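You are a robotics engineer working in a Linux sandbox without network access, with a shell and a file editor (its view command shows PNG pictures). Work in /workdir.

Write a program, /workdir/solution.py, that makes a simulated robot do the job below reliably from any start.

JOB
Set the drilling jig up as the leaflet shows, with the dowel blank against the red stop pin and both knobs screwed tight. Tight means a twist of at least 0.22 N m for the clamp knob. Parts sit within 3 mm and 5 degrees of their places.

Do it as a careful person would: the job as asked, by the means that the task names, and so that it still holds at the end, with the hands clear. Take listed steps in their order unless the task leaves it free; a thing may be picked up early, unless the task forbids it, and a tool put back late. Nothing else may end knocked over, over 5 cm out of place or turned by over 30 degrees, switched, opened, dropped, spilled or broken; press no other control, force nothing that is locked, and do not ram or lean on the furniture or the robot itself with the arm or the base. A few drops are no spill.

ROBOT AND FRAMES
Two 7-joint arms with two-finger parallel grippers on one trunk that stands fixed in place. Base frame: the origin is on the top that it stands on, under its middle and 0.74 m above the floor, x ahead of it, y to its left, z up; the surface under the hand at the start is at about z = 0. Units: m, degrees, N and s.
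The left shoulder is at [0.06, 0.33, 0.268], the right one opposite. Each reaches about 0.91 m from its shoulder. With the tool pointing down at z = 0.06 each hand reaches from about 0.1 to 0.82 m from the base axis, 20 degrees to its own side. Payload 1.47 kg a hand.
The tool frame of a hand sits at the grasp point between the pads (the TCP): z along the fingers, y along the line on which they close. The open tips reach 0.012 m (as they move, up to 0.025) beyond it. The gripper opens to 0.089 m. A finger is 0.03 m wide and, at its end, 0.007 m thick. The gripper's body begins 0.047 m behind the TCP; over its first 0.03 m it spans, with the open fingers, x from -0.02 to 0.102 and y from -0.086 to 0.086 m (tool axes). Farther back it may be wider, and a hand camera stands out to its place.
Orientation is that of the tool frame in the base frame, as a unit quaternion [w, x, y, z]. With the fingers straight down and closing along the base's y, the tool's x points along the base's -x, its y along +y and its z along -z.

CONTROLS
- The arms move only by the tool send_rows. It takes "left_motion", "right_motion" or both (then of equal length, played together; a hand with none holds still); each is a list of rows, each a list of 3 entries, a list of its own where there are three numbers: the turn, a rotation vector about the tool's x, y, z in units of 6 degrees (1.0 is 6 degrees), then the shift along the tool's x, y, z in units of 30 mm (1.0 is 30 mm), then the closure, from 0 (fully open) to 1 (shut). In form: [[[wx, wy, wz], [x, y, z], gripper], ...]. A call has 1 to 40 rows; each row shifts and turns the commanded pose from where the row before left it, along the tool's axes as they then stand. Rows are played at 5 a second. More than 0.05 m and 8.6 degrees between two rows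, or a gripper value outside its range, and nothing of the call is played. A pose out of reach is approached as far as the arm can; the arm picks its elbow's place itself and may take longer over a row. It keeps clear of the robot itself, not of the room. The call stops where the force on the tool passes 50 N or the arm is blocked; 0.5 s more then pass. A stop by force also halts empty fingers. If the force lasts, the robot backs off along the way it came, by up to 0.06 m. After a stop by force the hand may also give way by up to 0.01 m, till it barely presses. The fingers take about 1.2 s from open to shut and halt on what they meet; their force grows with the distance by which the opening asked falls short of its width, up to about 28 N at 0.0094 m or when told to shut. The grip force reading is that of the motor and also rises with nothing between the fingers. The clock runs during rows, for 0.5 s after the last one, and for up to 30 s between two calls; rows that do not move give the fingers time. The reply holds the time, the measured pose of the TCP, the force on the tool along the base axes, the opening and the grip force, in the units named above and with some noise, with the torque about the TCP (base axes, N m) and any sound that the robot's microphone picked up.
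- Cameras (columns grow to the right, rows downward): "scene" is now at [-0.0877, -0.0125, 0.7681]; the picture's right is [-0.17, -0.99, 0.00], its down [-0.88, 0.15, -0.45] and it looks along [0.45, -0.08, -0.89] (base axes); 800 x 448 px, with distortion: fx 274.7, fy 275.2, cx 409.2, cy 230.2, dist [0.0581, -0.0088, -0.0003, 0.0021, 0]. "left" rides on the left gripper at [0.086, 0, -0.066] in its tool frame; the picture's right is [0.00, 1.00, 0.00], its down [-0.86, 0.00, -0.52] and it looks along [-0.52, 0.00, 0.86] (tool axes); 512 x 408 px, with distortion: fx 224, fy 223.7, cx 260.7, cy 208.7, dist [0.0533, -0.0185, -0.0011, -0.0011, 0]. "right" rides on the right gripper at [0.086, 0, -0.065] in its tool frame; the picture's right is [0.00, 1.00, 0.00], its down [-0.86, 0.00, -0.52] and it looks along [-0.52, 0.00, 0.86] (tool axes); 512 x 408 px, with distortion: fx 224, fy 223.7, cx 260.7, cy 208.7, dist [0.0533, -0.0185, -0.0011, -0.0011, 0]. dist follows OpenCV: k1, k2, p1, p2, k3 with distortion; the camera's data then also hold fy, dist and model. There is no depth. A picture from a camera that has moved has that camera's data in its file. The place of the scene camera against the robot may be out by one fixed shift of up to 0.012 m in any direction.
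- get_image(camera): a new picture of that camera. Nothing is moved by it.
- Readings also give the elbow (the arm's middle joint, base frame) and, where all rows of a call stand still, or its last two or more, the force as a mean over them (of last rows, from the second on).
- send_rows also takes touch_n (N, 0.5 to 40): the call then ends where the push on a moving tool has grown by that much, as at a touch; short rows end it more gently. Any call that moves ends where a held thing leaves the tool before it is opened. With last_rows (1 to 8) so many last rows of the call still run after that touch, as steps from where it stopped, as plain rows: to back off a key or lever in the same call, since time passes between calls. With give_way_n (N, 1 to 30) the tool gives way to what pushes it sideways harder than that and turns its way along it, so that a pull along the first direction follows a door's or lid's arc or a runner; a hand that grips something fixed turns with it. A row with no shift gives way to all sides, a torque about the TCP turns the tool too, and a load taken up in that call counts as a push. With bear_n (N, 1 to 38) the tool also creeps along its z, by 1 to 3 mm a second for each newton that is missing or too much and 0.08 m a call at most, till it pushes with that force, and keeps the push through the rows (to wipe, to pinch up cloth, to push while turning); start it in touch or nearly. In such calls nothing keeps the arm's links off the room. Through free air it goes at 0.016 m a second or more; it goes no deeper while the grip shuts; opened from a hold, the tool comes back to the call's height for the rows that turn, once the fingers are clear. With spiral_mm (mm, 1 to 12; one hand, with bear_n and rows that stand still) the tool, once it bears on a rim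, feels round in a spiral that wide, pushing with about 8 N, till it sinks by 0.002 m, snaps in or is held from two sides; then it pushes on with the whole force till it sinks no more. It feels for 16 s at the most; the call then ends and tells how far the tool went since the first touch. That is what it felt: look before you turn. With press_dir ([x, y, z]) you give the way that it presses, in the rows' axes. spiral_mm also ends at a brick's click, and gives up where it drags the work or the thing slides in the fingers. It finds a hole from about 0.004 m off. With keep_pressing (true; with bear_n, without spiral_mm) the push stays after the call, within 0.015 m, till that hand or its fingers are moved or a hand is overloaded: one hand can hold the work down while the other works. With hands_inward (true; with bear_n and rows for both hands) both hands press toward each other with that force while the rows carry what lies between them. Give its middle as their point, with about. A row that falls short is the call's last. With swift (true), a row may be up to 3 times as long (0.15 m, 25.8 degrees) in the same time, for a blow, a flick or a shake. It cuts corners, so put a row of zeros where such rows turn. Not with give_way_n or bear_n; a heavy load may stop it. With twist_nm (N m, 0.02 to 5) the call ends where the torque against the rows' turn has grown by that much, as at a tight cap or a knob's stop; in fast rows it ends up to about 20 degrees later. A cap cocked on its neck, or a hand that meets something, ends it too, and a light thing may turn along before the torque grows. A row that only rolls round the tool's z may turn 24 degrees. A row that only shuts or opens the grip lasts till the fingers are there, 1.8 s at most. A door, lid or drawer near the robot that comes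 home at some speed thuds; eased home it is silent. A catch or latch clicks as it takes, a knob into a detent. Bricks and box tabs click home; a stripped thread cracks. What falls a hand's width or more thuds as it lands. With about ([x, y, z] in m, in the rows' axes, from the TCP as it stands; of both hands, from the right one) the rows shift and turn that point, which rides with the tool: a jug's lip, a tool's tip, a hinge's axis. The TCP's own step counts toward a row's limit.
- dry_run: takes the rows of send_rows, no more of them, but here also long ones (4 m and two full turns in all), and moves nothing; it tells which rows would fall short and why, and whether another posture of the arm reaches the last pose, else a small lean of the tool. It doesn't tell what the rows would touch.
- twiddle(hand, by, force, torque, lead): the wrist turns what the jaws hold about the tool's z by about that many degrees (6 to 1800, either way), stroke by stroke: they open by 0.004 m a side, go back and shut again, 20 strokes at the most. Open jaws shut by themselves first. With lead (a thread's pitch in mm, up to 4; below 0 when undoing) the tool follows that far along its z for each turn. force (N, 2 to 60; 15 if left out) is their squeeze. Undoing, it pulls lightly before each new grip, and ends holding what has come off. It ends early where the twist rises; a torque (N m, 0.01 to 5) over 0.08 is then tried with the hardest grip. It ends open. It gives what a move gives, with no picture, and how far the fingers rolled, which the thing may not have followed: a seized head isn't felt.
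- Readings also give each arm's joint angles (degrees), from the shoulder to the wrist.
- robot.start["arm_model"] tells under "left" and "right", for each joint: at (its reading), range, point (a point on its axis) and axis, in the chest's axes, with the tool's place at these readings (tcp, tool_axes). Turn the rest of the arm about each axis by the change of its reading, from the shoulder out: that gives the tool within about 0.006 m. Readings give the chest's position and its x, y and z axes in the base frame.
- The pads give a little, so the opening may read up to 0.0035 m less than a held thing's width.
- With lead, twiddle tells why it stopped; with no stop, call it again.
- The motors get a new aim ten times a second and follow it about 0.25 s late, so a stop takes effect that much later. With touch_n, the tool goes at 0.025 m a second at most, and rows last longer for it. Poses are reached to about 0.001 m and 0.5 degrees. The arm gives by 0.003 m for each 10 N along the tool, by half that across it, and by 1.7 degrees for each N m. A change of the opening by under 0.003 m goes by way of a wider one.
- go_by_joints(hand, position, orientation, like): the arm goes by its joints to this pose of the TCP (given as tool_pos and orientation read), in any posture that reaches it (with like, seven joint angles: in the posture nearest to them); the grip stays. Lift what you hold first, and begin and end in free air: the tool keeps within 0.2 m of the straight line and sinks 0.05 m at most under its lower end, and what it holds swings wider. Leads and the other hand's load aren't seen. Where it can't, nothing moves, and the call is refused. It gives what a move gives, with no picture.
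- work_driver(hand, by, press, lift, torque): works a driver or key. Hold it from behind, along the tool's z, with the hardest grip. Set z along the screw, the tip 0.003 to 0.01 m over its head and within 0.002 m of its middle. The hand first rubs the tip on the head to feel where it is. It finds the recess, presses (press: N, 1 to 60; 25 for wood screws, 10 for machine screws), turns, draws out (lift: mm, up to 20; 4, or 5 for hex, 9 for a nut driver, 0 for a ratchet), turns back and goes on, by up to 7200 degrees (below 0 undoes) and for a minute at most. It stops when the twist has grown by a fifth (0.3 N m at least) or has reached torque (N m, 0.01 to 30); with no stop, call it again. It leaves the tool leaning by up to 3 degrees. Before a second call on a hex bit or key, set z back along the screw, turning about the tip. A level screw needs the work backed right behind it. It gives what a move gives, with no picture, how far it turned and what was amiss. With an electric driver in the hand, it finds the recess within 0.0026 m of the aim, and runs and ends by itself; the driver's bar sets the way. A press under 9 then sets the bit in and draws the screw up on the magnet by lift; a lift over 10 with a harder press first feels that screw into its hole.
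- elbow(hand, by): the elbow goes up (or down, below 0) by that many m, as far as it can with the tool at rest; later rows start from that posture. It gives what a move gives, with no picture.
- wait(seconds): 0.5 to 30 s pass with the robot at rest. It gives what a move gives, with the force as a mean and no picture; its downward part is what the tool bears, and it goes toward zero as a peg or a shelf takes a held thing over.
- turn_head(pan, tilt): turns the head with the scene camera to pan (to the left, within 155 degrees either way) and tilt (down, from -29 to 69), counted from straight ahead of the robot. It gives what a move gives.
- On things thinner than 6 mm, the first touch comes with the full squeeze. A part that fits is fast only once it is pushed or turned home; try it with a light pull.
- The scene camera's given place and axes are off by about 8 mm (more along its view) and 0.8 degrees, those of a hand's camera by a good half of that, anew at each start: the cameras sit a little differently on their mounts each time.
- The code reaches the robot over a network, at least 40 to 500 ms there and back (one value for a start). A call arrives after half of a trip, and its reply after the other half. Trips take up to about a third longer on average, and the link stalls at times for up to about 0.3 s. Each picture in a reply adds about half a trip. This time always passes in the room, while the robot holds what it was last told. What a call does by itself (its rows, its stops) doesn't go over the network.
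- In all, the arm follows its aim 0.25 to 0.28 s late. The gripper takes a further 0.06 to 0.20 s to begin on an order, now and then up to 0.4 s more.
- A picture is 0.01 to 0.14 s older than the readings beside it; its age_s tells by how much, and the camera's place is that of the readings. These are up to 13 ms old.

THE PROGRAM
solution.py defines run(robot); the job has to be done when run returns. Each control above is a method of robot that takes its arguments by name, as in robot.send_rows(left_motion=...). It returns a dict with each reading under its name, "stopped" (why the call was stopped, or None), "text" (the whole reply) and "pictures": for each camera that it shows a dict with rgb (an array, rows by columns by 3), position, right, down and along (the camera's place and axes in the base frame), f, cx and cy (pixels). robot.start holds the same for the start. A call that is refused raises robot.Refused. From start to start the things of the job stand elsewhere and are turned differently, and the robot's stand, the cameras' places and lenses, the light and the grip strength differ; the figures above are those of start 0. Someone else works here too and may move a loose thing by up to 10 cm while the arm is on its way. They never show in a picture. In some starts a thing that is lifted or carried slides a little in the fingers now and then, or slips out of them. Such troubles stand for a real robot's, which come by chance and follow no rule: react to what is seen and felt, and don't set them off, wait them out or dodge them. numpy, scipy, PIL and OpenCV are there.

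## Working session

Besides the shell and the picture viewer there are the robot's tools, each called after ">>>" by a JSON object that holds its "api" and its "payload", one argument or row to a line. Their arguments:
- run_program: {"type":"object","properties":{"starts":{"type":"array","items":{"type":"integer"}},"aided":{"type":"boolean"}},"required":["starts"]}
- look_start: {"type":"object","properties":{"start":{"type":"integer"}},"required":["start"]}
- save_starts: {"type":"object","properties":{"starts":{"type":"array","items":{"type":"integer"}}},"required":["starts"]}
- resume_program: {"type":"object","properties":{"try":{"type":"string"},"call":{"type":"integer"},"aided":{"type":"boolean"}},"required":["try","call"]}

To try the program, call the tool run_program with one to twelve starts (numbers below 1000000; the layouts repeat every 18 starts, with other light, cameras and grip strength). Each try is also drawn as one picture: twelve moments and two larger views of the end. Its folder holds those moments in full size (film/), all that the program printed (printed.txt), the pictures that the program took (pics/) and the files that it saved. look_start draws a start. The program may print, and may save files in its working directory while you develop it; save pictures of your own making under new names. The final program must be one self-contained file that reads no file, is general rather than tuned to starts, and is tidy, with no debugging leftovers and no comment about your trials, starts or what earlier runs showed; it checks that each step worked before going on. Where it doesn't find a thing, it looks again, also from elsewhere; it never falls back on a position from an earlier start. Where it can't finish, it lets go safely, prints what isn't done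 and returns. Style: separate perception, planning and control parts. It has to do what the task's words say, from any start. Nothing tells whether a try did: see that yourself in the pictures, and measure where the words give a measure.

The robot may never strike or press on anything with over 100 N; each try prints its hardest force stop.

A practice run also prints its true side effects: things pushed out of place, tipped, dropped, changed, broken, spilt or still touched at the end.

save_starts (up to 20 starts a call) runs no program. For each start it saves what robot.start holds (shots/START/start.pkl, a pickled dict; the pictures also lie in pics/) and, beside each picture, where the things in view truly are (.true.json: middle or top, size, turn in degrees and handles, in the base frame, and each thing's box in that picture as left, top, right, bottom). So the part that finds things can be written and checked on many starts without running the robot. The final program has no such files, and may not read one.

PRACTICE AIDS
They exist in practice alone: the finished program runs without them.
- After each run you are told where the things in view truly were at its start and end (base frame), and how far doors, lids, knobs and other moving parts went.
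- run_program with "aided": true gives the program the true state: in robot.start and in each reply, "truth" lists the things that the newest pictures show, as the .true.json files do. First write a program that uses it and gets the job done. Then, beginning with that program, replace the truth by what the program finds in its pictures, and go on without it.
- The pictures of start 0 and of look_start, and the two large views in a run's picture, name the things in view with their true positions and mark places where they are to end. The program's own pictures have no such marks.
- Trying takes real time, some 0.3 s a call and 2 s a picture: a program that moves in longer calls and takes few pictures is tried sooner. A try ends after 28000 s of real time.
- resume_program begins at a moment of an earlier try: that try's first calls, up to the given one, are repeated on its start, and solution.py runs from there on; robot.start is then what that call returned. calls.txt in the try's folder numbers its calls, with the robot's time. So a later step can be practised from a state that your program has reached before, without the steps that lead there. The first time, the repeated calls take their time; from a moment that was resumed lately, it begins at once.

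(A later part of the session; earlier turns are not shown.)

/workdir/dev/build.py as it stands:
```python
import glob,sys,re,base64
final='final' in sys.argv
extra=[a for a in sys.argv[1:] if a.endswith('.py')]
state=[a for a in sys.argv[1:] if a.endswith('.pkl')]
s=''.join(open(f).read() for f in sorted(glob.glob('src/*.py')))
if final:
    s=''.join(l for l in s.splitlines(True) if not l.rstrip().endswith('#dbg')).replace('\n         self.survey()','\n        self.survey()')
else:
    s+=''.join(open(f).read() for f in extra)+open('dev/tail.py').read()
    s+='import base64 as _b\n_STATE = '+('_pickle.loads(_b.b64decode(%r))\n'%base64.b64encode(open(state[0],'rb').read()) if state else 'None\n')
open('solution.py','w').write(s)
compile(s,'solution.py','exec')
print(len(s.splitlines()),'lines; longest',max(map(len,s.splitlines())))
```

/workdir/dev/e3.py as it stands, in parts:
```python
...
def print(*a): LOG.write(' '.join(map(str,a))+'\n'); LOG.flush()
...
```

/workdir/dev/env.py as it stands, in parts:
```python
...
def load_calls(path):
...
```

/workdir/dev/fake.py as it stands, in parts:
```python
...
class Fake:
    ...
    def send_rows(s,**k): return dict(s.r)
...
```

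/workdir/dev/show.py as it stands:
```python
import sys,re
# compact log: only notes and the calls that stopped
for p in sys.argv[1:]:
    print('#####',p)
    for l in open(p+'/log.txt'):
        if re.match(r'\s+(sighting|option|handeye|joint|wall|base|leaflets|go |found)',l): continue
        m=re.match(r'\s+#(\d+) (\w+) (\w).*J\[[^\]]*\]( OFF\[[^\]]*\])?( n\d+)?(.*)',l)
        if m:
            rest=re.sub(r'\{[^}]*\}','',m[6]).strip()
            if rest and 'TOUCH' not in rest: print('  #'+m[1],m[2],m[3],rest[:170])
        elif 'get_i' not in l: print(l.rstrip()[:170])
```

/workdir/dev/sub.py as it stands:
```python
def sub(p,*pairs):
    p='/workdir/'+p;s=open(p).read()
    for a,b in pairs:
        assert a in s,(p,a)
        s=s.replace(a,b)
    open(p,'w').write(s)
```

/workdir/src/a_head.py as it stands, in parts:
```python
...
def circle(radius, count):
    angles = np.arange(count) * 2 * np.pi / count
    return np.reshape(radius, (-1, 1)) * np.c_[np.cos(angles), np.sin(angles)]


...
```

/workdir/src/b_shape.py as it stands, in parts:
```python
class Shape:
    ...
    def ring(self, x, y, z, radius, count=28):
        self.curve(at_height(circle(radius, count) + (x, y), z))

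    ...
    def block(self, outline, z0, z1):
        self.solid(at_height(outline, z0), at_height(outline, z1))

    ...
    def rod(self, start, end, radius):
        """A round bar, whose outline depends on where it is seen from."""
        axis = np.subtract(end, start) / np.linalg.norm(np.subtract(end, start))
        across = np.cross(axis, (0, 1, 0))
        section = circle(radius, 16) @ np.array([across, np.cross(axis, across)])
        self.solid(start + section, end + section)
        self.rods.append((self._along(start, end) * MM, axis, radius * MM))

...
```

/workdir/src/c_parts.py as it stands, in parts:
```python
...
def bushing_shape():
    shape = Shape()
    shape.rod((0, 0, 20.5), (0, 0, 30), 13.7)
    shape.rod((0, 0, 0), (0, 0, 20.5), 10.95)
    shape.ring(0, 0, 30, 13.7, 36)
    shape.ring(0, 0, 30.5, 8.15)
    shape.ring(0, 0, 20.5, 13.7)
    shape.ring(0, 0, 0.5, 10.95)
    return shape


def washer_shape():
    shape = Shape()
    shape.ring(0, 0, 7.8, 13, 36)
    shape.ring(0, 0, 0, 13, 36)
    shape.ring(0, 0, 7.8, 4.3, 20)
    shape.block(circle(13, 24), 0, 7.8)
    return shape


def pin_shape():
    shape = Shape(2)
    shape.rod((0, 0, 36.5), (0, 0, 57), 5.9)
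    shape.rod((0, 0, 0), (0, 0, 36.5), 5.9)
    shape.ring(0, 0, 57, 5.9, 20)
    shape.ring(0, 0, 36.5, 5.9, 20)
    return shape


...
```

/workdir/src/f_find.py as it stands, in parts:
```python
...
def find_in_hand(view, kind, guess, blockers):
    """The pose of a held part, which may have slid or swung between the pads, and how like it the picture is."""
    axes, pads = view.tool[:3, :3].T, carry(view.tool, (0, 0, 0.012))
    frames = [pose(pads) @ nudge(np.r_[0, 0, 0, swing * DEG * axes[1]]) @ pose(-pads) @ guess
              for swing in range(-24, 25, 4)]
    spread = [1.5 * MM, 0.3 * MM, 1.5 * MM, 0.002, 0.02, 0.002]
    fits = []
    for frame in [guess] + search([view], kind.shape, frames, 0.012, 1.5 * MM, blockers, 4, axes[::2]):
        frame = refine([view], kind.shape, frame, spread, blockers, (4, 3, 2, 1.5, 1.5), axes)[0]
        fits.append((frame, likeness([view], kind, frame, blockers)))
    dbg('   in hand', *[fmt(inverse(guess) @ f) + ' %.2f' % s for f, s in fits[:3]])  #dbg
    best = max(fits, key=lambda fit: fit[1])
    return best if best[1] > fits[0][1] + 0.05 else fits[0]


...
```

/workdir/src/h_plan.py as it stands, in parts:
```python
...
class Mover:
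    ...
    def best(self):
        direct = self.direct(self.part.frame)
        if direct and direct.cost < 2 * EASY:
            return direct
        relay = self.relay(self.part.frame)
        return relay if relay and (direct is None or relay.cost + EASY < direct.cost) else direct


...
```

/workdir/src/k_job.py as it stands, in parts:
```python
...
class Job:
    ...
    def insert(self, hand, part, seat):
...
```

```bash
cd /workdir && python3 - <<'E'
import sys;sys.path.insert(0,'dev')
from sub import sub
sub('src/c_parts.py',
("""    shape.rod((0, 0, 20.5), (0, 0, 30), 13.7)
    shape.rod((0, 0, 0), (0, 0, 20.5), 10.95)
    shape.ring(0, 0, 30, 13.7, 36)
    shape.ring(0, 0, 30.5, 8.15)
    shape.ring(0, 0, 20.5, 13.7)
    shape.ring(0, 0, 0.5, 10.95)
""","""    shape.rod((0, 0, 20.6), (0, 0, 30.3), 13.7)
    shape.rod((0, 0, 0), (0, 0, 20.6), 10.8)
    shape.ring(0, 0, 30.3, 13.7, 36)
    shape.ring(0, 0, 30.8, 8.5)
    shape.ring(0, 0, 20.6, 13.7)
    shape.ring(0, 0, 0.8, 10.8)
"""),
("""    shape.ring(0, 0, 7.8, 13, 36)
    shape.ring(0, 0, 0, 13, 36)
    shape.ring(0, 0, 7.8, 4.3, 20)
    shape.block(circle(13, 24), 0, 7.8)
""","""    shape.ring(0, 0, 7.6, 12.85, 36)
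    shape.ring(0, 0, 0, 12.7, 36)
    shape.ring(0, 0, 7.6, 4.8, 20)
    shape.block(circle(12.7, 24), 0, 7.6)
"""),
("""    shape.rod((0, 0, 36.5), (0, 0, 57), 5.9)
    shape.rod((0, 0, 0), (0, 0, 36.5), 5.9)
    shape.ring(0, 0, 57, 5.9, 20)
    shape.ring(0, 0, 36.5, 5.9, 20)
""","""    shape.rod((0, 0, 36.1), (0, 0, 56.2), 5.9)
    shape.rod((0, 0, 0), (0, 0, 36.1), 5.9)
    shape.ring(0, 0, 56.2, 6.1, 20)
    shape.ring(0, 0, 36.1, 5.9, 20)
"""))
sub('src/f_find.py',("return best if best[1] > fits[0][1] + 0.05 else fits[0]","return best if best[1] > fits[0][1] + (0.15 if fits[0][1] > 0.3 else 0.05) else fits[0]"))
E
ls runs/009_start12 runs/009_start7; python3 dev/show.py runs/009_start12 | tail -42; tail -5 runs/009_start12/calls.txt | cut -c1-200
```

```text
runs/009_start12:
calls.pkl
calls.txt
film
film.png
log.txt
pics
printed.txt
solution.py

runs/009_start7:
calls.pkl
calls.txt
film
film.png
log.txt
pics
printed.txt
solution.py
 seen [304.4 -234.9 -0.0 | 167.3 0.0 0.0] [-0.6 -0.2 0.0 | 0.6 0.0 0.0] 0.64
  #251 send_ L left joints allow a turn about the tool's z of: [70.0, -330.0]
  #252 send_ L left joints allow a turn about the tool's z of: [80.0, -330.0]
  #253 send_ L left joints allow a turn about the tool's z of: [80.0, -330.0]
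!! the left hand missed the clamp knob
  #254 send_ R right joints allow a turn about the tool's z of: [200.0, -300.0]
  #255 send_ L left joints allow a turn about the tool's z of: [80.0, -330.0]
  #256 send_ L left joints allow a turn about the tool's z of: [70.0, -330.0]
== clamp knob
  #257 send_ L left joints allow a turn about the tool's z of: [70.0, -330.0]
  #259 send_ L left joints allow a turn about the tool's z of: [130.0, -270.0]
 seen [304.4 -234.5 -0.0 | -132.6 0.0 0.0] [-0.2 -0.3 -0.0 | 0.1 0.0 0.0] 0.67
  #261 send_ L left joints allow a turn about the tool's z of: [130.0, -270.0]
  #262 send_ L left joints allow a turn about the tool's z of: [140.0, -270.0]
  #263 send_ L left joints allow a turn about the tool's z of: [140.0, -270.0]
!! the left hand missed the clamp knob
  #264 send_ R right joints allow a turn about the tool's z of: [200.0, -300.0]
  #265 send_ L left joints allow a turn about the tool's z of: [140.0, -270.0]
  #266 send_ L left joints allow a turn about the tool's z of: [130.0, -270.0]
== clamp knob
  #267 send_ L left joints allow a turn about the tool's z of: [130.0, -270.0]
  #269 send_ L left joints allow a turn about the tool's z of: [190.0, -200.0]
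 seen [304.6 -235.1 -0.0 | -73.5 -0.0 0.0] [0.7 -0.0 -0.0 | -0.8 0.0 0.0] 0.64
  #271 send_ L left joints allow a turn about the tool's z of: [190.0, -200.0]
  #272 send_ L left joints allow a turn about the tool's z of: [190.0, -210.0]
  #273 send_ L left joints allow a turn about the tool's z of: [190.0, -210.0]
!! the left hand missed the clamp knob
  #274 send_ R right joints allow a turn about the tool's z of: [200.0, -300.0]
  #275 send_ L left joints allow a turn about the tool's z of: [190.0, -210.0]
  #276 send_ L left joints allow a turn about the tool's z of: [190.0, -200.0]
== clamp knob
  #277 send_ L left joints allow a turn about the tool's z of: [190.0, -200.0]
  #279 send_ L left joints allow a turn about the tool's z of: [250.0, -140.0]
 seen [304.7 -235.8 -0.0 | -12.4 -0.0 -0.0] [0.3 -0.6 -0.0 | 1.1 0.0 0.0] 0.56
  #281 send_ L left joints allow a turn about the tool's z of: [250.0, -140.0]
  #282 send_ L left joints allow a turn about the tool's z of: [260.0, -150.0]
  #283 send_ L left joints allow a turn about the tool's z of: [260.0, -150.0]
!! the left hand missed the clamp knob
  #284 send_ R right joints allow a turn about the tool's z of: [200.0, -300.0]
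  #285 send_ L left joints allow a turn about the tool's z of: [260.0, -150.0]
  #286 send_ L left joints allow a turn about the tool's z of: [250.0, -140.0]
real s 716 cpu 93
281 632.0 s send_rows
282 634.4 s send_rows
283 636.0 s send_rows
284 637.9 s send_rows
285 641.5 s send_rows
```

```bash
cd /workdir && python3 dev/build.py
```

```text
1807 lines; longest 268
```

>>> {"api": "run_program", "payload": {
  "starts": [12,7,2,5],
  "aided": true
}}

```text
start 12: the program ran to its end; ended at 711 s after 279 calls; force stops 0; side effects: none; picture: runs/010_start12/film.png
truly, at the start (base frame, m): grooved backer middle [0.346, 0.218, 0.015], turned -4.0 degrees; tail cradle middle [0.141, -0.23, 0.015], turned -151.0 degrees; stop pin middle [0.406, -0.231, 0.033], turned -71.0 degrees; dowel blank middle [0.421, -0.049, 0.028], turned -88.0 degrees; guide bridge middle [0.186, 0.214, 0.011], turned -4.0 degrees; drill bushing middle [0.334, -0.333, 0.016], turned 55.0 degrees; thick washer middle [0.196, -0.103, 0.004], turned 92.0 degrees; drill bushing middle [0.224, -0.354, 0.016], turned -166.0 degrees; thick washer middle [0.148, 0.028, 0.004], turned 59.0 degrees; clamp knob middle [0.304, -0.235, 0.009], turned 167.0 degrees; clamp knob middle [0.369, -0.399, 0.009], turned 91.0 degrees; pin stand middle [0.406, -0.231, 0.008], turned -71.0 degrees; drilling jig leaflet middle [0.567, -0.032, 0.133], turned -90.0 degrees; single dowel rest middle [0.421, -0.049, 0.009], turned -88.0 degrees; thumb nut middle [0.39, 0.371, 0.009], turned -90.0 degrees; small gear middle [0.32, 0.395, 0.02], turned -70.0 degrees
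truly, at the end (base frame, m): grooved backer middle [0.285, 0.016, 0.025], turned -90.0 degrees; tail cradle middle [0.285, -0.138, 0.025], turned 90.0 degrees; stop pin middle [0.285, 0.093, 0.039], turned -50.0 degrees; dowel blank middle [0.285, -0.04, 0.045], turned -90.0 degrees; guide bridge middle [0.286, 0.016, 0.072], turned -90.0 degrees; drill bushing middle [0.286, -0.002, 0.078], turned 115.0 degrees; thick washer middle [0.232, 0.016, 0.087], turned 108.0 degrees; drill bushing middle [0.286, 0.036, 0.078], turned -136.0 degrees; thick washer middle [0.338, 0.017, 0.087], turned 89.0 degrees; clamp knob middle [0.232, 0.016, 0.103], turned 63.0 degrees; clamp knob middle [0.369, -0.399, 0.009], turned 91.0 degrees; single dowel rest middle [0.421, -0.049, 0.009], turned -88.0 degrees; pin stand middle [0.406, -0.231, 0.008], turned -71.0 degrees; drilling jig leaflet middle [0.567, -0.032, 0.133], turned -90.0 degrees; thumb nut middle [0.25, 0.371, 0.009], turned -90.0 degrees; thumb nut middle [0.39, 0.371, 0.009], turned -90.0 degrees
the right arm won't take the planned way
end of experiment

start 7: the program ran to its end; ended at 699 s after 282 calls; force stops 0; side effects: none; picture: runs/010_start7/film.png
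truly, at the start (base frame, m): grooved backer middle [0.43, 0.168, 0.015], turned 72.0 degrees; tail cradle middle [0.308, -0.311, 0.015], turned -64.0 degrees; stop pin middle [0.441, -0.401, 0.033], turned -77.0 degrees; dowel blank middle [0.45, -0.153, 0.028], turned -88.0 degrees; guide bridge middle [0.239, 0.151, 0.011], turned -157.0 degrees; drill bushing middle [0.566, -0.428, 0.016], turned -91.0 degrees; thick washer middle [0.207, -0.31, 0.004], turned 98.0 degrees; drill bushing middle [0.154, -0.43, 0.016], turned -122.0 degrees; thick washer middle [0.184, -0.242, 0.004], turned -53.0 degrees; clamp knob middle [0.214, -0.422, 0.009], turned -16.0 degrees; clamp knob middle [0.318, -0.4, 0.009], turned -152.0 degrees; pin stand middle [0.441, -0.401, 0.008], turned -77.0 degrees; single dowel rest middle [0.45, -0.153, 0.009], turned -88.0 degrees; drilling jig leaflet middle [0.617, -0.132, 0.133], turned -90.0 degrees
truly, at the end (base frame, m): grooved backer middle [0.335, -0.083, 0.025], turned 90.0 degrees; tail cradle middle [0.335, -0.237, 0.025], turned -90.0 degrees; stop pin middle [0.335, -0.007, 0.039], turned -15.0 degrees; dowel blank middle [0.335, -0.14, 0.044], turned -90.0 degrees; guide bridge middle [0.335, -0.084, 0.072], turned 90.0 degrees; drill bushing middle [0.335, -0.103, 0.078], turned -59.0 degrees; thick washer middle [0.388, -0.084, 0.087], turned 128.0 degrees; drill bushing middle [0.335, -0.065, 0.078], turned 105.0 degrees; thick washer middle [0.282, -0.084, 0.087], turned -37.0 degrees; clamp knob middle [0.282, -0.084, 0.103], turned 148.0 degrees; single dowel rest middle [0.45, -0.153, 0.009], turned -88.0 degrees; drilling jig leaflet middle [0.617, -0.132, 0.133], turned -90.0 degrees; thumb nut middle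 [0.3, 0.271, 0.009], turned -90.0 degrees; thumb nut middle [0.44, 0.271, 0.009], turned -90.0 degrees; small gear middle [0.37, 0.295, 0.02], turned -70.0 degrees; crank gear middle [0.276, 0.353, 0.032], turned 170.0 degrees
the drill bushing slipped out of the right hand
end of experiment

start 2: the program ran to its end; ended at 753 s after 321 calls; force stops 0; side effects: none; picture: runs/010_start2/film.png
truly, at the start (base frame, m): grooved backer middle [0.443, 0.137, 0.015], turned -79.0 degrees; tail cradle middle [0.209, -0.143, 0.015], turned -62.0 degrees; stop pin middle [0.456, -0.231, 0.033], turned -100.0 degrees; dowel blank middle [0.46, -0.064, 0.028], turned -98.0 degrees; guide bridge middle [0.503, 0.246, 0.011], turned 94.0 degrees; thick washer middle [0.132, -0.181, 0.004], turned -47.0 degrees; drill bushing middle [0.548, -0.344, 0.016], turned 90.0 degrees; thick washer middle [0.348, -0.319, 0.004], turned -60.0 degrees; clamp knob middle [0.425, -0.355, 0.009], turned -69.0 degrees; clamp knob middle [0.331, -0.394, 0.009], turned 165.0 degrees; pin stand middle [0.456, -0.231, 0.008], turned -100.0 degrees; single dowel rest middle [0.46, -0.064, 0.009], turned -98.0 degrees; drilling jig leaflet middle [0.614, -0.058, 0.133], turned -90.0 degrees
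truly, at the end (base frame, m): grooved backer middle [0.335, -0.034, 0.025], turned -90.0 degrees; tail cradle middle [0.335, -0.187, 0.025], turned -90.0 degrees; stop pin middle [0.335, 0.043, 0.039], turned -55.0 degrees; dowel blank middle [0.335, -0.09, 0.044], turned -90.0 degrees; guide bridge middle [0.335, -0.034, 0.072], turned 90.0 degrees; drill bushing middle [0.335, -0.015, 0.078], turned 70.0 degrees; thick washer middle [0.388, -0.034, 0.087], turned -17.0 degrees; drill bushing middle [0.335, -0.053, 0.078], turned 120.0 degrees; thick washer middle [0.282, -0.033, 0.087], turned -15.0 degrees; clamp knob middle [0.282, -0.034, 0.103], turned -136.0 degrees; single dowel rest middle [0.46, -0.064, 0.009], turned -98.0 degrees; pin stand middle [0.456, -0.231, 0.008], turned -100.0 degrees; drilling jig leaflet middle [0.614, -0.058, 0.133], turned -90.0 degrees; thumb nut middle [0.3, 0.321, 0.009], turned -90.0 degrees; thumb nut middle [0.44, 0.321, 0.009], turned -90.0 degrees; small gear middle [0.37, 0.345, 0.02], turned -70.0 degrees
the tail cradle isn't where it was
solution.py:1586: UserWarning: Gimbal lock detected. Setting third angle to zero since it is not possible to uniquely determine all angles.
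  if any(views) and self.spot(part, [view for view in views if view], area):
the tail cradle isn't where it was
the tail cradle isn't where it was
end of experiment

start 5: the program ran to its end; ended at 185 s after 87 calls; force stops 0; side effects: none; picture: runs/010_start5/film.png
truly, at the start (base frame, m): grooved backer middle [0.416, 0.16, 0.015], turned -74.0 degrees; stop pin middle [0.459, -0.268, 0.033], turned -99.0 degrees; dowel blank middle [0.467, -0.04, 0.028], turned -80.0 degrees; guide bridge middle [0.236, 0.143, 0.011], turned -151.0 degrees; drill bushing middle [0.231, -0.29, 0.016], turned -128.0 degrees; thick washer middle [0.226, -0.143, 0.004], turned 13.0 degrees; drill bushing middle [0.519, -0.456, 0.016], turned -163.0 degrees; thick washer middle [0.225, -0.381, 0.004], turned -148.0 degrees; clamp knob middle [0.369, -0.436, 0.009], turned 2.0 degrees; clamp knob middle [0.324, -0.35, 0.009], turned 62.0 degrees; pin stand middle [0.459, -0.268, 0.008], turned -99.0 degrees; drilling jig leaflet middle [0.617, -0.132, 0.133], turned -90.0 degrees; single dowel rest middle [0.467, -0.04, 0.009], turned -80.0 degrees
truly, at the end (base frame, m): grooved backer middle [0.36, 0.114, 0.025], turned 180.0 degrees; tail cradle middle [0.153, -0.411, 0.015], turned -25.0 degrees; stop pin middle [0.459, -0.268, 0.033], turned -99.0 degrees; dowel blank middle [0.467, -0.04, 0.028], turned -80.0 degrees; guide bridge middle [0.236, 0.143, 0.011], turned -151.0 degrees; drill bushing middle [0.231, -0.29, 0.016], turned -128.0 degrees; thick washer middle [0.226, -0.143, 0.004], turned 13.0 degrees; drill bushing middle [0.519, -0.456, 0.016], turned -163.0 degrees; thick washer middle [0.225, -0.381, 0.004], turned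 -148.0 degrees; clamp knob middle [0.369, -0.436, 0.009], turned 2.0 degrees; clamp knob middle [0.324, -0.35, 0.009], turned 62.0 degrees; thumb nut middle [0.3, 0.271, 0.009], turned -90.0 degrees; thumb nut middle [0.44, 0.271, 0.009], turned -90.0 degrees; small gear middle [0.37, 0.295, 0.02], turned -70.0 degrees; single dowel rest middle [0.467, -0.04, 0.009], turned -80.0 degrees; small gear middle [0.44, 0.342, 0.02], turned -50.0 degrees
the left hand missed the backer
the backer isn't where it was
solution.py:1586: UserWarning: Gimbal lock detected. Setting third angle to zero since it is not possible to uniquely determine all angles.
  if any(views) and self.spot(part, [view for view in views if view], area):
no hand can take the backer to its place
```

```bash
cd /workdir && for s in 12 7 2; do echo "#### $s"; awk '/^== clamp knob/{f=1} f' runs/010_start$s/log.txt | grep -v option | tail -22 | cut -c1-330; done
```

```text
#### 12
  #267 send_ L t609 [231.3 16.4 124.8 | 151.3 0.6 179.2] gap34.0 F[-3.9 -0.7 1.9] M[-0.21 0.09 0.0] J[61 -12 1 149 -1 44 -146] n4 {bear_n: 4, twist_nm: 0.2}
   at [ 0.1  0.2 96.9] entry 100.2 seat 90.5
  #268 send_ L t611 [231.5 16.5 124.6 | 121.1 0.0 179.3] gap34.0 F[-2.9 -0.3 2.8] M[0.04 0.08 0.02] J[64 -12 -2 149 -2 44 -176] n4 {bear_n: 4, twist_nm: 0.2}
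   at [ 0.2  0.  96.7] entry 100.2 seat 90.5
  #269 send_ L t613 [231.9 16.3 124.1 | 91.2 -0.3 179.3] gap34.0 F[-4.5 1.8 9.3] M[0.02 0.07 -0.01] J[132 -33 -69 146 -40 54 -176] n4 {bear_n: 4, twist_nm: 0.2}
   at [ 0.5  0.2 96.2] entry 100.2 seat 90.5
  #270 send_ L t614 [232.0 16.6 123.6 | 65.6 -1.0 179.5] gap34.0 F[0.2 1.3 6.2] M[-0.09 -0.06 0.0] J[157 -96 -70 141 -79 109 -176] n4 {bear_n: 4, twist_nm: 0.2} left hand out of reach, approached as far as the arm can: row 3 (row 3: joint 7 at its end (1 is at the shoulder); short by 0.0 m and 5.0 degrees)
   at [ 0.   0.2 95.7] entry 100.2 seat 90.5
  #271 send_ L t617 [232.1 16.7 123.6 | 65.5 -1.1 179.4] gap43.6 F[0.0 0.5 0.1] M[0.02 -0.01 -0.02] J[159 -102 -68 140 -81 114 -176] n3 
  #272 send_ L t619 [232.4 17.8 121.8 | -174.3 0.8 179.5] gap43.6 F[0.8 -0.1 -0.3] M[0.0 0.01 0.01] J[152 -84 -73 142 -74 97 -59] n7 
  #273 get_i L 
  #274 twidd L t649 [232.0 16.2 121.5 | -174.5 1.4 179.5] gap51.0 F[-0.6 0.0 0.4] M[-0.04 -0.01 0.0] J[135 -36 -71 146 -44 56 -79] {by: 360, lead: 1.25, torque: 0.35} fingers rolled: 360.0 strokes: 4
   at [-0.2  1.1 93.7] entry 100.2 seat 90.5
  #275 get_i L 
  #276 twidd L t680 [230.4 16.6 120.4 | -174.8 1.3 179.4] gap51.0 F[0.2 0.1 -0.7] M[0.0 0.03 0.06] J[100 -15 -38 149 -15 44 -101] {by: 360, lead: 1.25, torque: 0.35} fingers rolled: 360.0 strokes: 4
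   at [-0.6 -0.6 92.6] entry 100.2 seat 90.5
  #277 get_i L 
  #278 twidd L t711 [231.3 16.4 118.5 | -175.0 1.3 179.7] gap51.0 F[0.4 -0.7 -0.9] M[0.01 -0.02 0.0] J[93 -14 -31 149 -12 43 -104] {by: 360, lead: 1.25, torque: 0.35} fingers rolled: 360.0 strokes: 4
   at [-0.3  0.3 90.7] entry 100.2 seat 90.5
  #279 get_i L 
EXIT end of experiment
real s 909 cpu 85
#### 7
  #270 send_ R t609 [283.1 -83.6 124.7 | -0.5 0.2 179.5] gap33.8 F[-1.9 -1.6 2.4] M[-0.03 0.02 0.03] J[41 -17 7 153 3 45 46] n4 {bear_n: 4, twist_nm: 0.2}
   at [-0.1 -0.3 96.8] entry 100.2 seat 90.5
  #271 send_ R t611 [283.2 -83.9 124.6 | -30.3 -0.0 179.5] gap33.8 F[-1.8 -3.2 2.5] M[0.0 0.03 0.06] J[36 -18 12 153 5 45 74] n4 {bear_n: 4, twist_nm: 0.2}
   at [-0.4  0.1 96.7] entry 100.2 seat 90.5
  #272 send_ R t612 [282.8 -84.3 124.5 | -60.5 -0.3 179.4] gap33.8 F[-2.9 -3.1 4.1] M[0.06 -0.05 0.03] J[31 -18 17 153 7 45 103] n4 {bear_n: 4, twist_nm: 0.2}
   at [-0.3  0.1 96.6] entry 100.2 seat 90.5
  #273 send_ R t614 [281.9 -84.4 124.3 | -90.3 -0.8 179.7] gap33.8 F[-4.4 -2.2 3.5] M[-0.02 0.18 0.05] J[26 -18 22 153 9 46 131] n4 {bear_n: 4, twist_nm: 0.2}
   at [-0.2 -0.2 96.4] entry 100.2 seat 90.5
  #274 send_ R t616 [281.9 -84.5 124.3 | -90.3 -0.7 179.6] gap43.6 F[-0.9 0.4 0.0] M[-0.03 -0.01 0.04] J[26 -18 22 153 9 46 131] n3 
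  #275 send_ R t618 [283.4 -83.7 124.4 | 29.9 0.3 179.5] gap43.6 F[-0.3 -0.2 0.7] M[-0.02 0.0 -0.01] J[42 -17 6 153 2 44 17] n7 
  #276 get_i R 
  #277 twidd R t639 [282.8 -83.4 123.4 | -150.7 -0.6 179.9] gap51.0 F[-0.4 -0.2 0.1] M[-0.02 -0.01 -0.01] J[-6 -28 55 152 30 50 175] {by: 360, lead: 1.25, torque: 0.35} fingers rolled: 360.0 strokes: 3
   at [-0.7  1.6 95.5] entry 100.2 seat 90.5
  #278 get_i R 
  #279 twidd R t669 [282.1 -83.6 122.5 | -151.2 -0.6 179.6] gap51.0 F[0.8 0.7 0.3] M[0.03 -0.01 0.02] J[-5 -27 53 152 30 50 176] {by: 360, lead: 1.25, torque: 0.35} fingers rolled: 360.0 strokes: 3
   at [-0.6  0.8 94.6] entry 100.2 seat 90.5
  #280 get_i R 
  #281 twidd R t698 [282.0 -84.0 120.7 | -151.4 -0.4 179.6] gap51.0 F[0.1 0.2 -0.6] M[-0.01 0.0 -0.02] J[-6 -28 54 152 31 50 175] {by: 360, lead: 1.25, torque: 0.35} fingers rolled: 360.0 strokes: 3
   at [-0.3  0.8 92.8] entry 100.2 seat 90.5
  #282 get_i R 
EXIT end of experiment
real s 933 cpu 95
#### 2
  #309 send_ R t662 [281.4 -33.8 126.3 | 15.1 -0.5 -179.9] gap34.0 F[-1.0 -0.9 3.0] M[-0.04 0.0 0.04] J[47 -10 6 146 1 44 37] n4 {bear_n: 4, twist_nm: 0.2}
   at [-0.  -0.5 97.9] entry 100.2 seat 90.5
  #310 send_ R t664 [281.5 -33.6 126.2 | -15.3 -0.2 -179.7] gap34.0 F[-1.1 -0.7 5.3] M[-0.21 0.06 0.02] J[44 -10 10 146 2 44 67] n4 {bear_n: 4, twist_nm: 0.2}
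   at [-0.2 -0.5 97.8] entry 100.2 seat 90.5
  #311 send_ R t666 [281.6 -33.5 126.1 | -45.4 0.0 -179.6] gap34.0 F[-1.1 0.9 4.0] M[0.0 0.12 0.03] J[40 -10 13 146 3 44 96] n4 {bear_n: 4, twist_nm: 0.2}
   at [-0.4 -0.4 97.7] entry 100.2 seat 90.5
  #312 send_ R t667 [281.8 -33.4 125.9 | -75.0 0.1 -179.7] gap34.0 F[-1.0 2.8 4.8] M[-0.07 0.08 0.05] J[37 -11 16 146 4 44 125] n4 {bear_n: 4, twist_nm: 0.2}
   at [-0.4 -0.2 97.5] entry 100.2 seat 90.5
  #313 send_ R t669 [281.8 -33.3 125.9 | -75.0 0.1 -179.7] gap43.9 F[-0.5 -0.4 -0.2] M[-0.02 0.0 -0.02] J[37 -11 16 146 4 44 125] n3 
  #314 send_ R t672 [281.6 -34.5 124.1 | 44.8 -0.4 179.8] gap43.9 F[0.3 0.3 0.0] M[0.0 -0.01 0.04] J[47 -10 6 147 1 43 7] n7 
  #315 get_i R 
  #316 twidd R t702 [282.4 -33.5 122.7 | 44.6 -0.5 179.9] gap51.0 F[-0.5 0.5 0.4] M[0.0 0.0 0.01] J[39 -10 14 147 3 43 6] {by: 360, lead: 1.25, torque: 0.35} fingers rolled: 360.0 strokes: 4
   at [-0.4  0.5 94.3] entry 100.2 seat 90.5
  #317 get_i R 
  #318 twidd R t723 [282.0 -33.9 121.2 | -135.3 0.4 -180.0] gap51.0 F[0.4 -0.3 1.0] M[0.01 -0.03 -0.02] J[-6 -18 59 146 22 46 172] {by: 360, lead: 1.25, torque: 0.35} fingers rolled: 360.0 strokes: 3
   at [ 0.  -0.1 92.8] entry 100.2 seat 90.5
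  #319 get_i R 
  #320 twidd R t752 [281.9 -33.8 120.5 | -135.3 0.0 -179.7] gap51.0 F[0.2 -0.3 -0.3] M[0.0 0.02 0.0] J[-7 -18 60 146 22 46 172] {by: 360, lead: 1.25, torque: 0.35} fingers rolled: 360.0 strokes: 3
   at [ 0.1 -0.2 92.1] entry 100.2 seat 90.5
  #321 get_i R 
EXIT end of experiment
real s 948 cpu 110
```

```bash
cd /workdir && cat > tmp/k1.py <<'E'
exec(open('dev/env.py').read())
for s in sys.argv[1:]:
    C=load_calls('runs/'+s);print('##',s)
    for i,(n,k,r) in list(enumerate(C))[-22:]:
        if isinstance(r,dict) and r.get('truth'):
            print(i,n,[(t['centre'],t.get('turn_deg',t.get('yaw_deg'))) for t in r['truth'] if t['name']=='clamp knob' and t['centre'][2]>0.05])
print([t for t in r['truth'] if t['name']=='clamp knob'][0])
print(C[-2][2]['text'][-900:])
E
python3 tmp/k1.py 010_start12 010_start2; awk '/^== clamp knob/{f=1} f' runs/010_start12/log.txt | grep -v option | head -20 | cut -c1-250
```

```text
## 010_start12
258 send_rows []
259 send_rows [([0.305, -0.235, 0.086], None)]
260 go_by_joints [([0.279, -0.117, 0.136], None)]
261 go_by_joints [([0.232, 0.016, 0.131], None)]
262 send_rows [([0.232, 0.016, 0.131], None)]
263 get_image [([0.232, 0.016, 0.131], None)]
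264 send_rows [([0.232, 0.017, 0.118], None)]
265 send_rows [([0.232, 0.016, 0.107], None)]
266 send_rows [([0.232, 0.016, 0.107], None)]
267 send_rows [([0.232, 0.016, 0.107], None)]
268 send_rows [([0.232, 0.016, 0.107], None)]
269 send_rows [([0.232, 0.016, 0.107], None)]
270 send_rows [([0.232, 0.016, 0.107], None)]
271 send_rows [([0.232, 0.016, 0.107], None)]
272 send_rows [([0.232, 0.016, 0.107], None)]
273 get_image [([0.232, 0.016, 0.107], None)]
274 twiddle [([0.232, 0.016, 0.106], None)]
275 get_image [([0.232, 0.016, 0.106], None)]
276 twiddle [([0.232, 0.016, 0.104], None)]
277 get_image [([0.232, 0.016, 0.104], None)]
278 twiddle [([0.232, 0.016, 0.103], None)]
279 get_image [([0.232, 0.016, 0.103], None)]
## 010_start2
300 send_rows []
301 send_rows [([0.426, -0.355, 0.087], None)]
302 go_by_joints [([0.396, -0.176, 0.109], None)]
303 go_by_joints [([0.282, -0.034, 0.13], None)]
304 send_rows [([0.283, -0.034, 0.13], None)]
305 get_image [([0.283, -0.034, 0.13], None)]
306 send_rows [([0.282, -0.034, 0.118], None)]
307 send_rows [([0.282, -0.034, 0.107], None)]
308 send_rows [([0.282, -0.034, 0.107], None)]
309 send_rows [([0.282, -0.034, 0.107], None)]
310 send_rows [([0.282, -0.034, 0.107], None)]
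311 send_rows [([0.282, -0.034, 0.107], None)]
312 send_rows [([0.282, -0.034, 0.107], None)]
313 send_rows [([0.282, -0.034, 0.107], None)]
314 send_rows [([0.282, -0.034, 0.107], None)]
315 get_image [([0.282, -0.034, 0.107], None)]
316 twiddle [([0.282, -0.034, 0.106], None)]
317 get_image [([0.282, -0.034, 0.106], None)]
318 twiddle [([0.282, -0.034, 0.104], None)]
319 get_image [([0.282, -0.034, 0.104], None)]
320 twiddle [([0.282, -0.034, 0.103], None)]
321 get_image [([0.282, -0.034, 0.103], None)]
{'name': 'clamp knob', 'centre': [0.282, -0.034, 0.103], 'size': [0.034, 0.034, 0.018], 'yaw': -136.0, 'tilt': 0, 'foot_top_z': [0.094, 0.112]}
time_s: 752.4
left_tool_pos: [0.2953, 0.2445, 0.4398]
left_orientation: [-0.001, 0.985, -0.174, 0.0]
left_wrist_force: [1.2, -0.2, 0.0]
left_mean force: [0.16, 0.01, 0.19]
left_ft_torque: [-0.02, -0.07, -0.02]
left_finger_gap: 0.0335
left_grasp_force: 0.0
left_joint angles: [20.3, -38.3, -0.1, 114.6, -0.2, 103.6, 0.1]
left_elbow: [-0.0712, 0.3783, 0.5324]
right_tool_pos: [0.2819, -0.0338, 0.1205]
right_orientation: [0.001, -0.38, 0.925, -0.002]
right_wrist_force: [0.2, -0.3, -0.3]
right_mean force: [0.27, -0.08, -0.04]
right_ft_torque: [0.0, 0.02, 0.0]
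right_finger_gap: 0.051
right_grasp_force: 0.1
right_joint angles: [-6.6, -18.1, 60.1, 145.7, 21.8, 45.7, 171.9]
right_elbow: [-0.0003, -0.2777, 0.5564]
chest position: [0.0001, 0.0002, 0.268]
chest axes: [[1.0, 0.0, 0.0], [0.0, 1.0, 0.0], [0.0, 0.0, 1.0]]
head pan, tilt: [-10.4, 60.6]
fingers rolled: 360.0
strokes: 3
== clamp knob 248
 go right [227.5 -359.3 440.0 | -10.0 0.0 180.0] [-10. -52.   0. 121.   0. 111.   0.] route 1
  #249 go_by R cpu2 t559 [227.9 -359.2 440.6 | -10.0 -0.2 -179.9] gap35.9 F[-0.3 -0.3 -0.8] M[0.0 -0.02 0.0] J[-9 -52 0 120 0 111 0] 
  #250 send_ R t560 [228.1 -359.1 440.3 | -10.0 0.1 -179.9] gap35.9 F[0.0 0.1 -0.2] M[-0.03 0.01 -0.01] J[-9 -52 0 120 0 111 0] n2 
  #251 send_ L t562 [337.3 16.1 155.8 | 180.0 0.5 179.7] gap46.0 F[-0.3 -0.7 -0.5] M[-0.03 0.01 0.01] J[48 -4 1 134 0 50 -131] n3 
 go left [303.9 -234.8 105.8 | 166.7 0.0 -180.0] [  67.   35.    0.   89.   -0.   56. -127.] route 1
  #252 go_by L t564 [340.9 -114.4 145.7 | 173.2 -0.0 179.7] gap46.0 F[0.8 -1.0 1.0] M[0.04 -0.02 0.0] J[55 16 3 111 -1 54 -128] 
  #253 go_by L t565 [304.3 -234.8 105.8 | 166.7 0.1 179.8] gap46.0 F[-0.3 0.2 -0.2] M[0.01 0.0 0.02] J[64 35 3 88 -2 57 -125] 
  #254 send_ L t566 [304.4 -234.7 105.8 | 166.7 0.2 180.0] gap46.0 F[-0.2 0.0 -0.4] M[0.02 -0.02 -0.05] J[64 35 3 89 -2 56 -125] n2 
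  #255 get_i L 
 seen [304.9 -235.0 -0.0 | 167.5 0.0 0.0] [-1.0 -0.0 -0.0 | 0.8 0.0 -0.0] 0.63
  #256 send_ L t569 [305.6 -235.2 105.7 | 167.3 0.2 180.0] gap46.0 F[-0.1 0.0 -0.1] M[0.02 0.02 -0.02] J[64 35 3 88 -2 56 -125] n4 
  #257 send_ L t574 [304.3 -235.3 27.5 | 167.3 0.2 180.0] gap46.0 F[0.3 -0.7 0.5] M[-0.02 0.01 0.01] J[64 42 4 91 -3 47 -124] n21 {touch_n: 5}
  #258 send_ L t576 [304.4 -235.3 27.7 | 167.5 0.2 180.0] gap34.0 F[0.1 0.4 0.0] M[0.0 0.03 0.02] J[64 42 3 91 -3 47 -124] n4 
  #259 send_ L t580 [304.8 -234.5 105.1 | 167.5 0.2 180.0] gap34.0 F[0.1 0.5 0.0] M[0.0 -0.02 0.02] J[64 35 3 89 -2 56 -124] n14 
 go left [232.1 16.5 149.8 | -180.0 0.0 180.0] [  61.  -15.   -0.  147.   -0.   49. -119.] route 1
  #260 go_by L t581 [278.4 -116.7 154.2 | 173.5 0.5 179.9] gap34.0 F[0.0 0.1 0.8] M[0.01 0.02 -0.01] J[61 10 3 118 -1 52 -121] 
  #261 go_by L t583 [231.8 16.4 149.5 | 179.9 0.1 -179.9] gap34.0 F[-1.2 -0.3 -0.4] M[-0.02 -0.03 -0.01] J[58 -15 3 147 1 48 -120] 
  #262 send_ L t584 [231.9 16.3 149.6 | 179.9 0.1 -179.8] gap34.0 F[-0.6 0.1 -0.4] M[0.0 0.02 0.0] J[58 -16 3 147 1 48 -120] n2 
  #263 get_i L 
```

View /workdir/runs/010_start12/film.png

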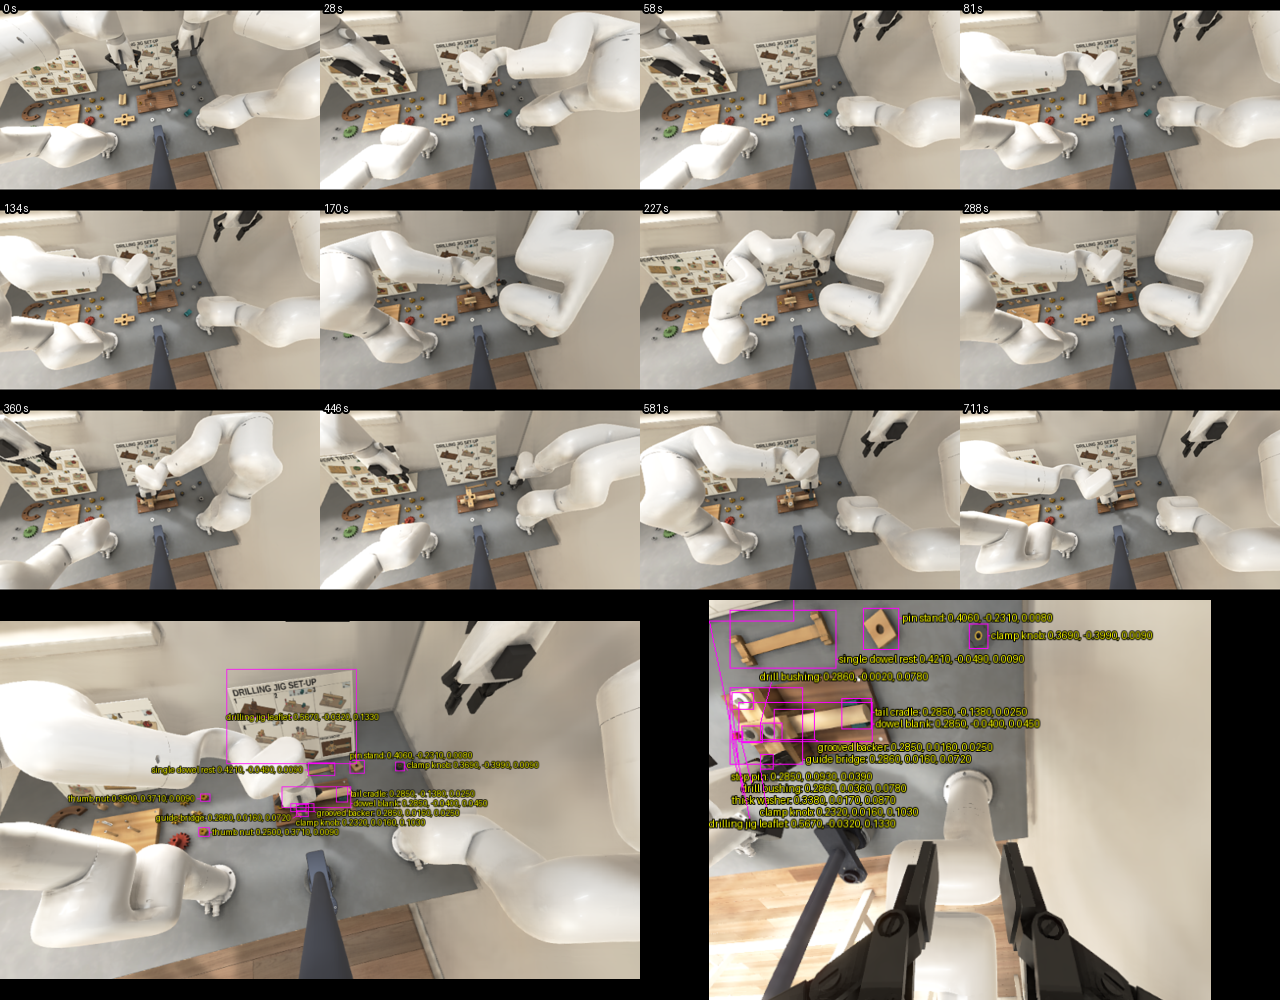

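```bash
cd /workdir && cat > solution.py <<'E'
import numpy as np
from scipy.spatial.transform import Rotation
def run(robot):
    def show(tag,r):
        q=r['right_orientation'];yaw=Rotation.from_quat(q[1:]+q[:1]).as_euler('ZYX',degrees=True)[0]
        k=[(t['foot_top_z'],t['yaw']) for t in r.get('truth',[]) if t['name']=='clamp knob' and t['centre'][2]>0.05]
        notes=[l for l in r['text'].split('\n') if not l.startswith(('left_','right_','time_s','chest','head')) and 'joints allow' not in l]
        print(tag,r['time_s'],r['right_tool_pos'][2],round(yaw,1),r['right_finger_gap'],r['right_grasp_force'],r['right_wrist_force'],r['right_ft_torque'],k,notes)
    def rows(n,deg,cl,dz=0): return [[[0,0,deg/6],[0,0,dz/30],cl]]*n
    show('back',robot.send_rows(right_motion=rows(6,-20,0.45)+rows(1,0,0.45)))
    for i in range(12):
        robot.send_rows(right_motion=rows(1,0,1))
        r=robot.send_rows(right_motion=rows(20,4.5,1,1.25*4.5/360)+rows(1,0,1),twist_nm=0.1);show('turn',r)
        if r['stopped']: break
        robot.send_rows(right_motion=rows(1,0,0.52)+rows(5,-18,0.52)+rows(1,0,0.52))
    for i in range(14):
        r=robot.send_rows(right_motion=rows(2,1.5,1)+rows(2,0,1));show('step',r)
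E
```

```text
(no output)
```

>>> {"api": "resume_program", "payload": {
  "try": "010_start2",
  "call": 321,
  "aided": true
}}

```text
start 2: the program ran to its end; ended at 880 s after 47 calls; force stops 0; side effects: bore knob0 is still touched; picture: runs/011_start2/film.png
truly, at the start (base frame, m): grooved backer middle [0.443, 0.137, 0.015], turned -79.0 degrees; tail cradle middle [0.209, -0.143, 0.015], turned -62.0 degrees; stop pin middle [0.456, -0.231, 0.033], turned -100.0 degrees; dowel blank middle [0.46, -0.064, 0.028], turned -98.0 degrees; guide bridge middle [0.503, 0.246, 0.011], turned 94.0 degrees; thick washer middle [0.132, -0.181, 0.004], turned -47.0 degrees; drill bushing middle [0.548, -0.344, 0.016], turned 90.0 degrees; thick washer middle [0.348, -0.319, 0.004], turned -60.0 degrees; clamp knob middle [0.425, -0.355, 0.009], turned -69.0 degrees; clamp knob middle [0.331, -0.394, 0.009], turned 165.0 degrees; pin stand middle [0.456, -0.231, 0.008], turned -100.0 degrees; single dowel rest middle [0.46, -0.064, 0.009], turned -98.0 degrees; drilling jig leaflet middle [0.614, -0.058, 0.133], turned -90.0 degrees
truly, at the end (base frame, m): grooved backer middle [0.335, -0.034, 0.025], turned -90.0 degrees; tail cradle middle [0.335, -0.187, 0.025], turned -90.0 degrees; stop pin middle [0.335, 0.043, 0.039], turned -55.0 degrees; dowel blank middle [0.335, -0.09, 0.044], turned -90.0 degrees; guide bridge middle [0.335, -0.034, 0.072], turned 90.0 degrees; drill bushing middle [0.335, -0.015, 0.078], turned 70.0 degrees; thick washer middle [0.388, -0.034, 0.087], turned -17.0 degrees; drill bushing middle [0.335, -0.053, 0.078], turned 120.0 degrees; thick washer middle [0.282, -0.033, 0.087], turned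 -15.0 degrees; clamp knob middle [0.282, -0.034, 0.1], turned -38.0 degrees; clamp knob middle [0.331, -0.394, 0.009], turned 165.0 degrees; single dowel rest middle [0.46, -0.064, 0.009], turned -98.0 degrees; pin stand middle [0.456, -0.231, 0.008], turned -100.0 degrees; drilling jig leaflet middle [0.614, -0.058, 0.133], turned -90.0 degrees; thumb nut middle [0.3, 0.321, 0.009], turned -90.0 degrees; thumb nut middle [0.44, 0.321, 0.009], turned -90.0 degrees
.5, -1.4] [0.01, 0.01, -0.01] [([0.094, 0.112], 44.0)] []
turn 783.9 0.1196 -105.5 0.0344 27.7 [1.7, 1.1, -2.6] [0.04, 0.03, 0.03] [([0.093, 0.111], -46.0)] []
turn 793.4 0.1203 -105.7 0.0338 28.1 [-1.6, -3.0, 1.0] [0.0, 0.0, 0.02] [([0.093, 0.111], -136.0)] []
turn 802.9 0.1204 -105.5 0.0341 27.7 [1.3, -0.9, 0.5] [0.09, 0.06, -0.01] [([0.093, 0.111], 134.0)] []
turn 812.0 0.1203 -105.7 0.0342 28.3 [-1.4, -3.5, 1.6] [-0.01, -0.06, 0.03] [([0.092, 0.11], 44.0)] []
turn 821.5 0.12 -105.5 0.0339 28.0 [0.6, 2.0, -0.2] [0.05, 0.17, 0.02] [([0.092, 0.11], -46.0)] []
turn 830.6 0.12 -105.5 0.0339 27.4 [0.8, -2.0, -0.1] [0.0, 0.08, -0.05] [([0.092, 0.11], -135.0)] []
turn 839.7 0.1198 -105.6 0.0341 27.8 [1.8, 1.5, 0.1] [0.03, 0.15, -0.04] [([0.091, 0.109], 135.0)] []
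turn 849.1 0.12 -105.7 0.0341 28.1 [0.2, 1.8, 0.1] [0.05, 0.22, -0.05] [([0.091, 0.109], 45.0)] []
turn 857.3 0.1202 -72.8 0.0339 28.1 [-0.1, 2.8, 0.1] [0.01, 0.21, -0.12] [([0.091, 0.109], -12.0)] ['stopped in row 14 (right hand): the torque grew by the amount asked; the commanded pose is now the measured one']
step 858.9 0.1201 -75.5 0.0339 27.9 [-0.9, -1.7, 2.5] [0.09, -0.09, 0.02] [([0.091, 0.109], -15.0)] []
step 860.5 0.1201 -78.3 0.0339 27.5 [-0.8, 0.2, -0.1] [-0.06, 0.02, 0.12] [([0.091, 0.109], -17.0)] []
step 862.1 0.1201 -81.2 0.0339 28.0 [0.0, 1.0, 0.0] [-0.03, 0.11, 0.15] [([0.091, 0.109], -20.0)] []
step 863.6 0.1201 -84.2 0.0339 27.9 [0.8, 2.3, 0.6] [0.0, 0.17, 0.07] [([0.091, 0.109], -23.0)] []
step 865.2 0.1201 -87.0 0.0339 27.4 [1.7, 1.5, 0.8] [-0.03, 0.19, 0.05] [([0.091, 0.109], -25.0)] []
step 866.8 0.1201 -90.2 0.0339 28.1 [0.3, 2.6, -0.2] [0.01, 0.14, 0.09] [([0.091, 0.109], -27.0)] []
step 868.4 0.12 -93.1 0.0335 27.2 [0.4, -0.9, 2.5] [0.02, -0.11, 0.08] [([0.091, 0.109], -27.0)] []
step 870.0 0.12 -96.2 0.0335 28.1 [-2.2, -1.4, 0.7] [0.01, -0.16, 0.15] [([0.091, 0.109], -27.0)] []
step 871.6 0.1199 -99.4 0.0333 27.2 [-2.1, -2.8, 3.0] [0.0, -0.17, 0.11] [([0.091, 0.109], -27.0)] []
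step 873.2 0.1199 -102.0 0.033 27.3 [0.1, 0.0, -0.3] [-0.02, 0.11, 0.12] [([0.091, 0.109], -29.0)] []
step 874.8 0.1199 -105.1 0.033 27.7 [0.8, 1.8, 1.0] [0.0, 0.22, 0.1] [([0.091, 0.109], -31.0)] []
step 876.4 0.1199 -107.8 0.033 27.5 [-0.8, -0.6, 2.7] [-0.06, -0.21, 0.3] [([0.091, 0.109], -33.0)] []
step 878.0 0.1199 -110.8 0.033 28.1 [0.9, 2.9, -0.7] [0.05, 0.0, 0.42] [([0.091, 0.109], -35.0)] []
step 879.6 0.1199 -114.0 0.033 27.8 [-1.1, -0.7, 1.5] [0.12, -0.01, 0.3] [([0.091, 0.109], -38.0)] []
```

```bash
cd /workdir && cat > solution.py <<'E'
import numpy as np
from scipy.spatial.transform import Rotation
def run(robot):
    def show(tag,r):
        q=r['right_orientation'];yaw=Rotation.from_quat(q[1:]+q[:1]).as_euler('ZYX',degrees=True)[0]
        k=[(t['foot_top_z'][0],t['yaw']) for t in r.get('truth',[]) if t['name']=='clamp knob' and t['centre'][2]>0.05]
        notes=[l for l in r['text'].split('\n') if not l.startswith(('left_','right_','time_s','chest','head')) and 'joints allow' not in l]
        print(tag,r['time_s'],r['right_tool_pos'][2],round(yaw,1),r['right_finger_gap'],r['right_ft_torque'][2],k,notes)
    def rows(n,deg,cl,dz=0): return [[[0,0,deg/6],[0,0,dz/30],cl]]*n
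    show('back',robot.send_rows(right_motion=rows(6,-20,0.45)+rows(1,0,0.45)))
    r=robot.twiddle(hand='right',by=1440,lead=1.25,torque=0.35);show('tw',r);print({k:v for k,v in r.items() if not k.startswith(('left_','right_','chest','pict','text','truth'))})
    show('tw2',robot.twiddle(hand='right',by=90,lead=1.25,torque=0.35))
    robot.send_rows(right_motion=rows(3,-15,0.45)+rows(1,0,0.45)+rows(1,0,1))
    for i in range(16):
        r=robot.send_rows(right_motion=rows(2,1.5,1)+rows(2,0,1))
        print(round(np.mean([robot.wait(seconds=0.5)['right_ft_torque'][2] for _ in range(3)]),2),end=' ');show('',r)
E
```

```text
(no output)
```

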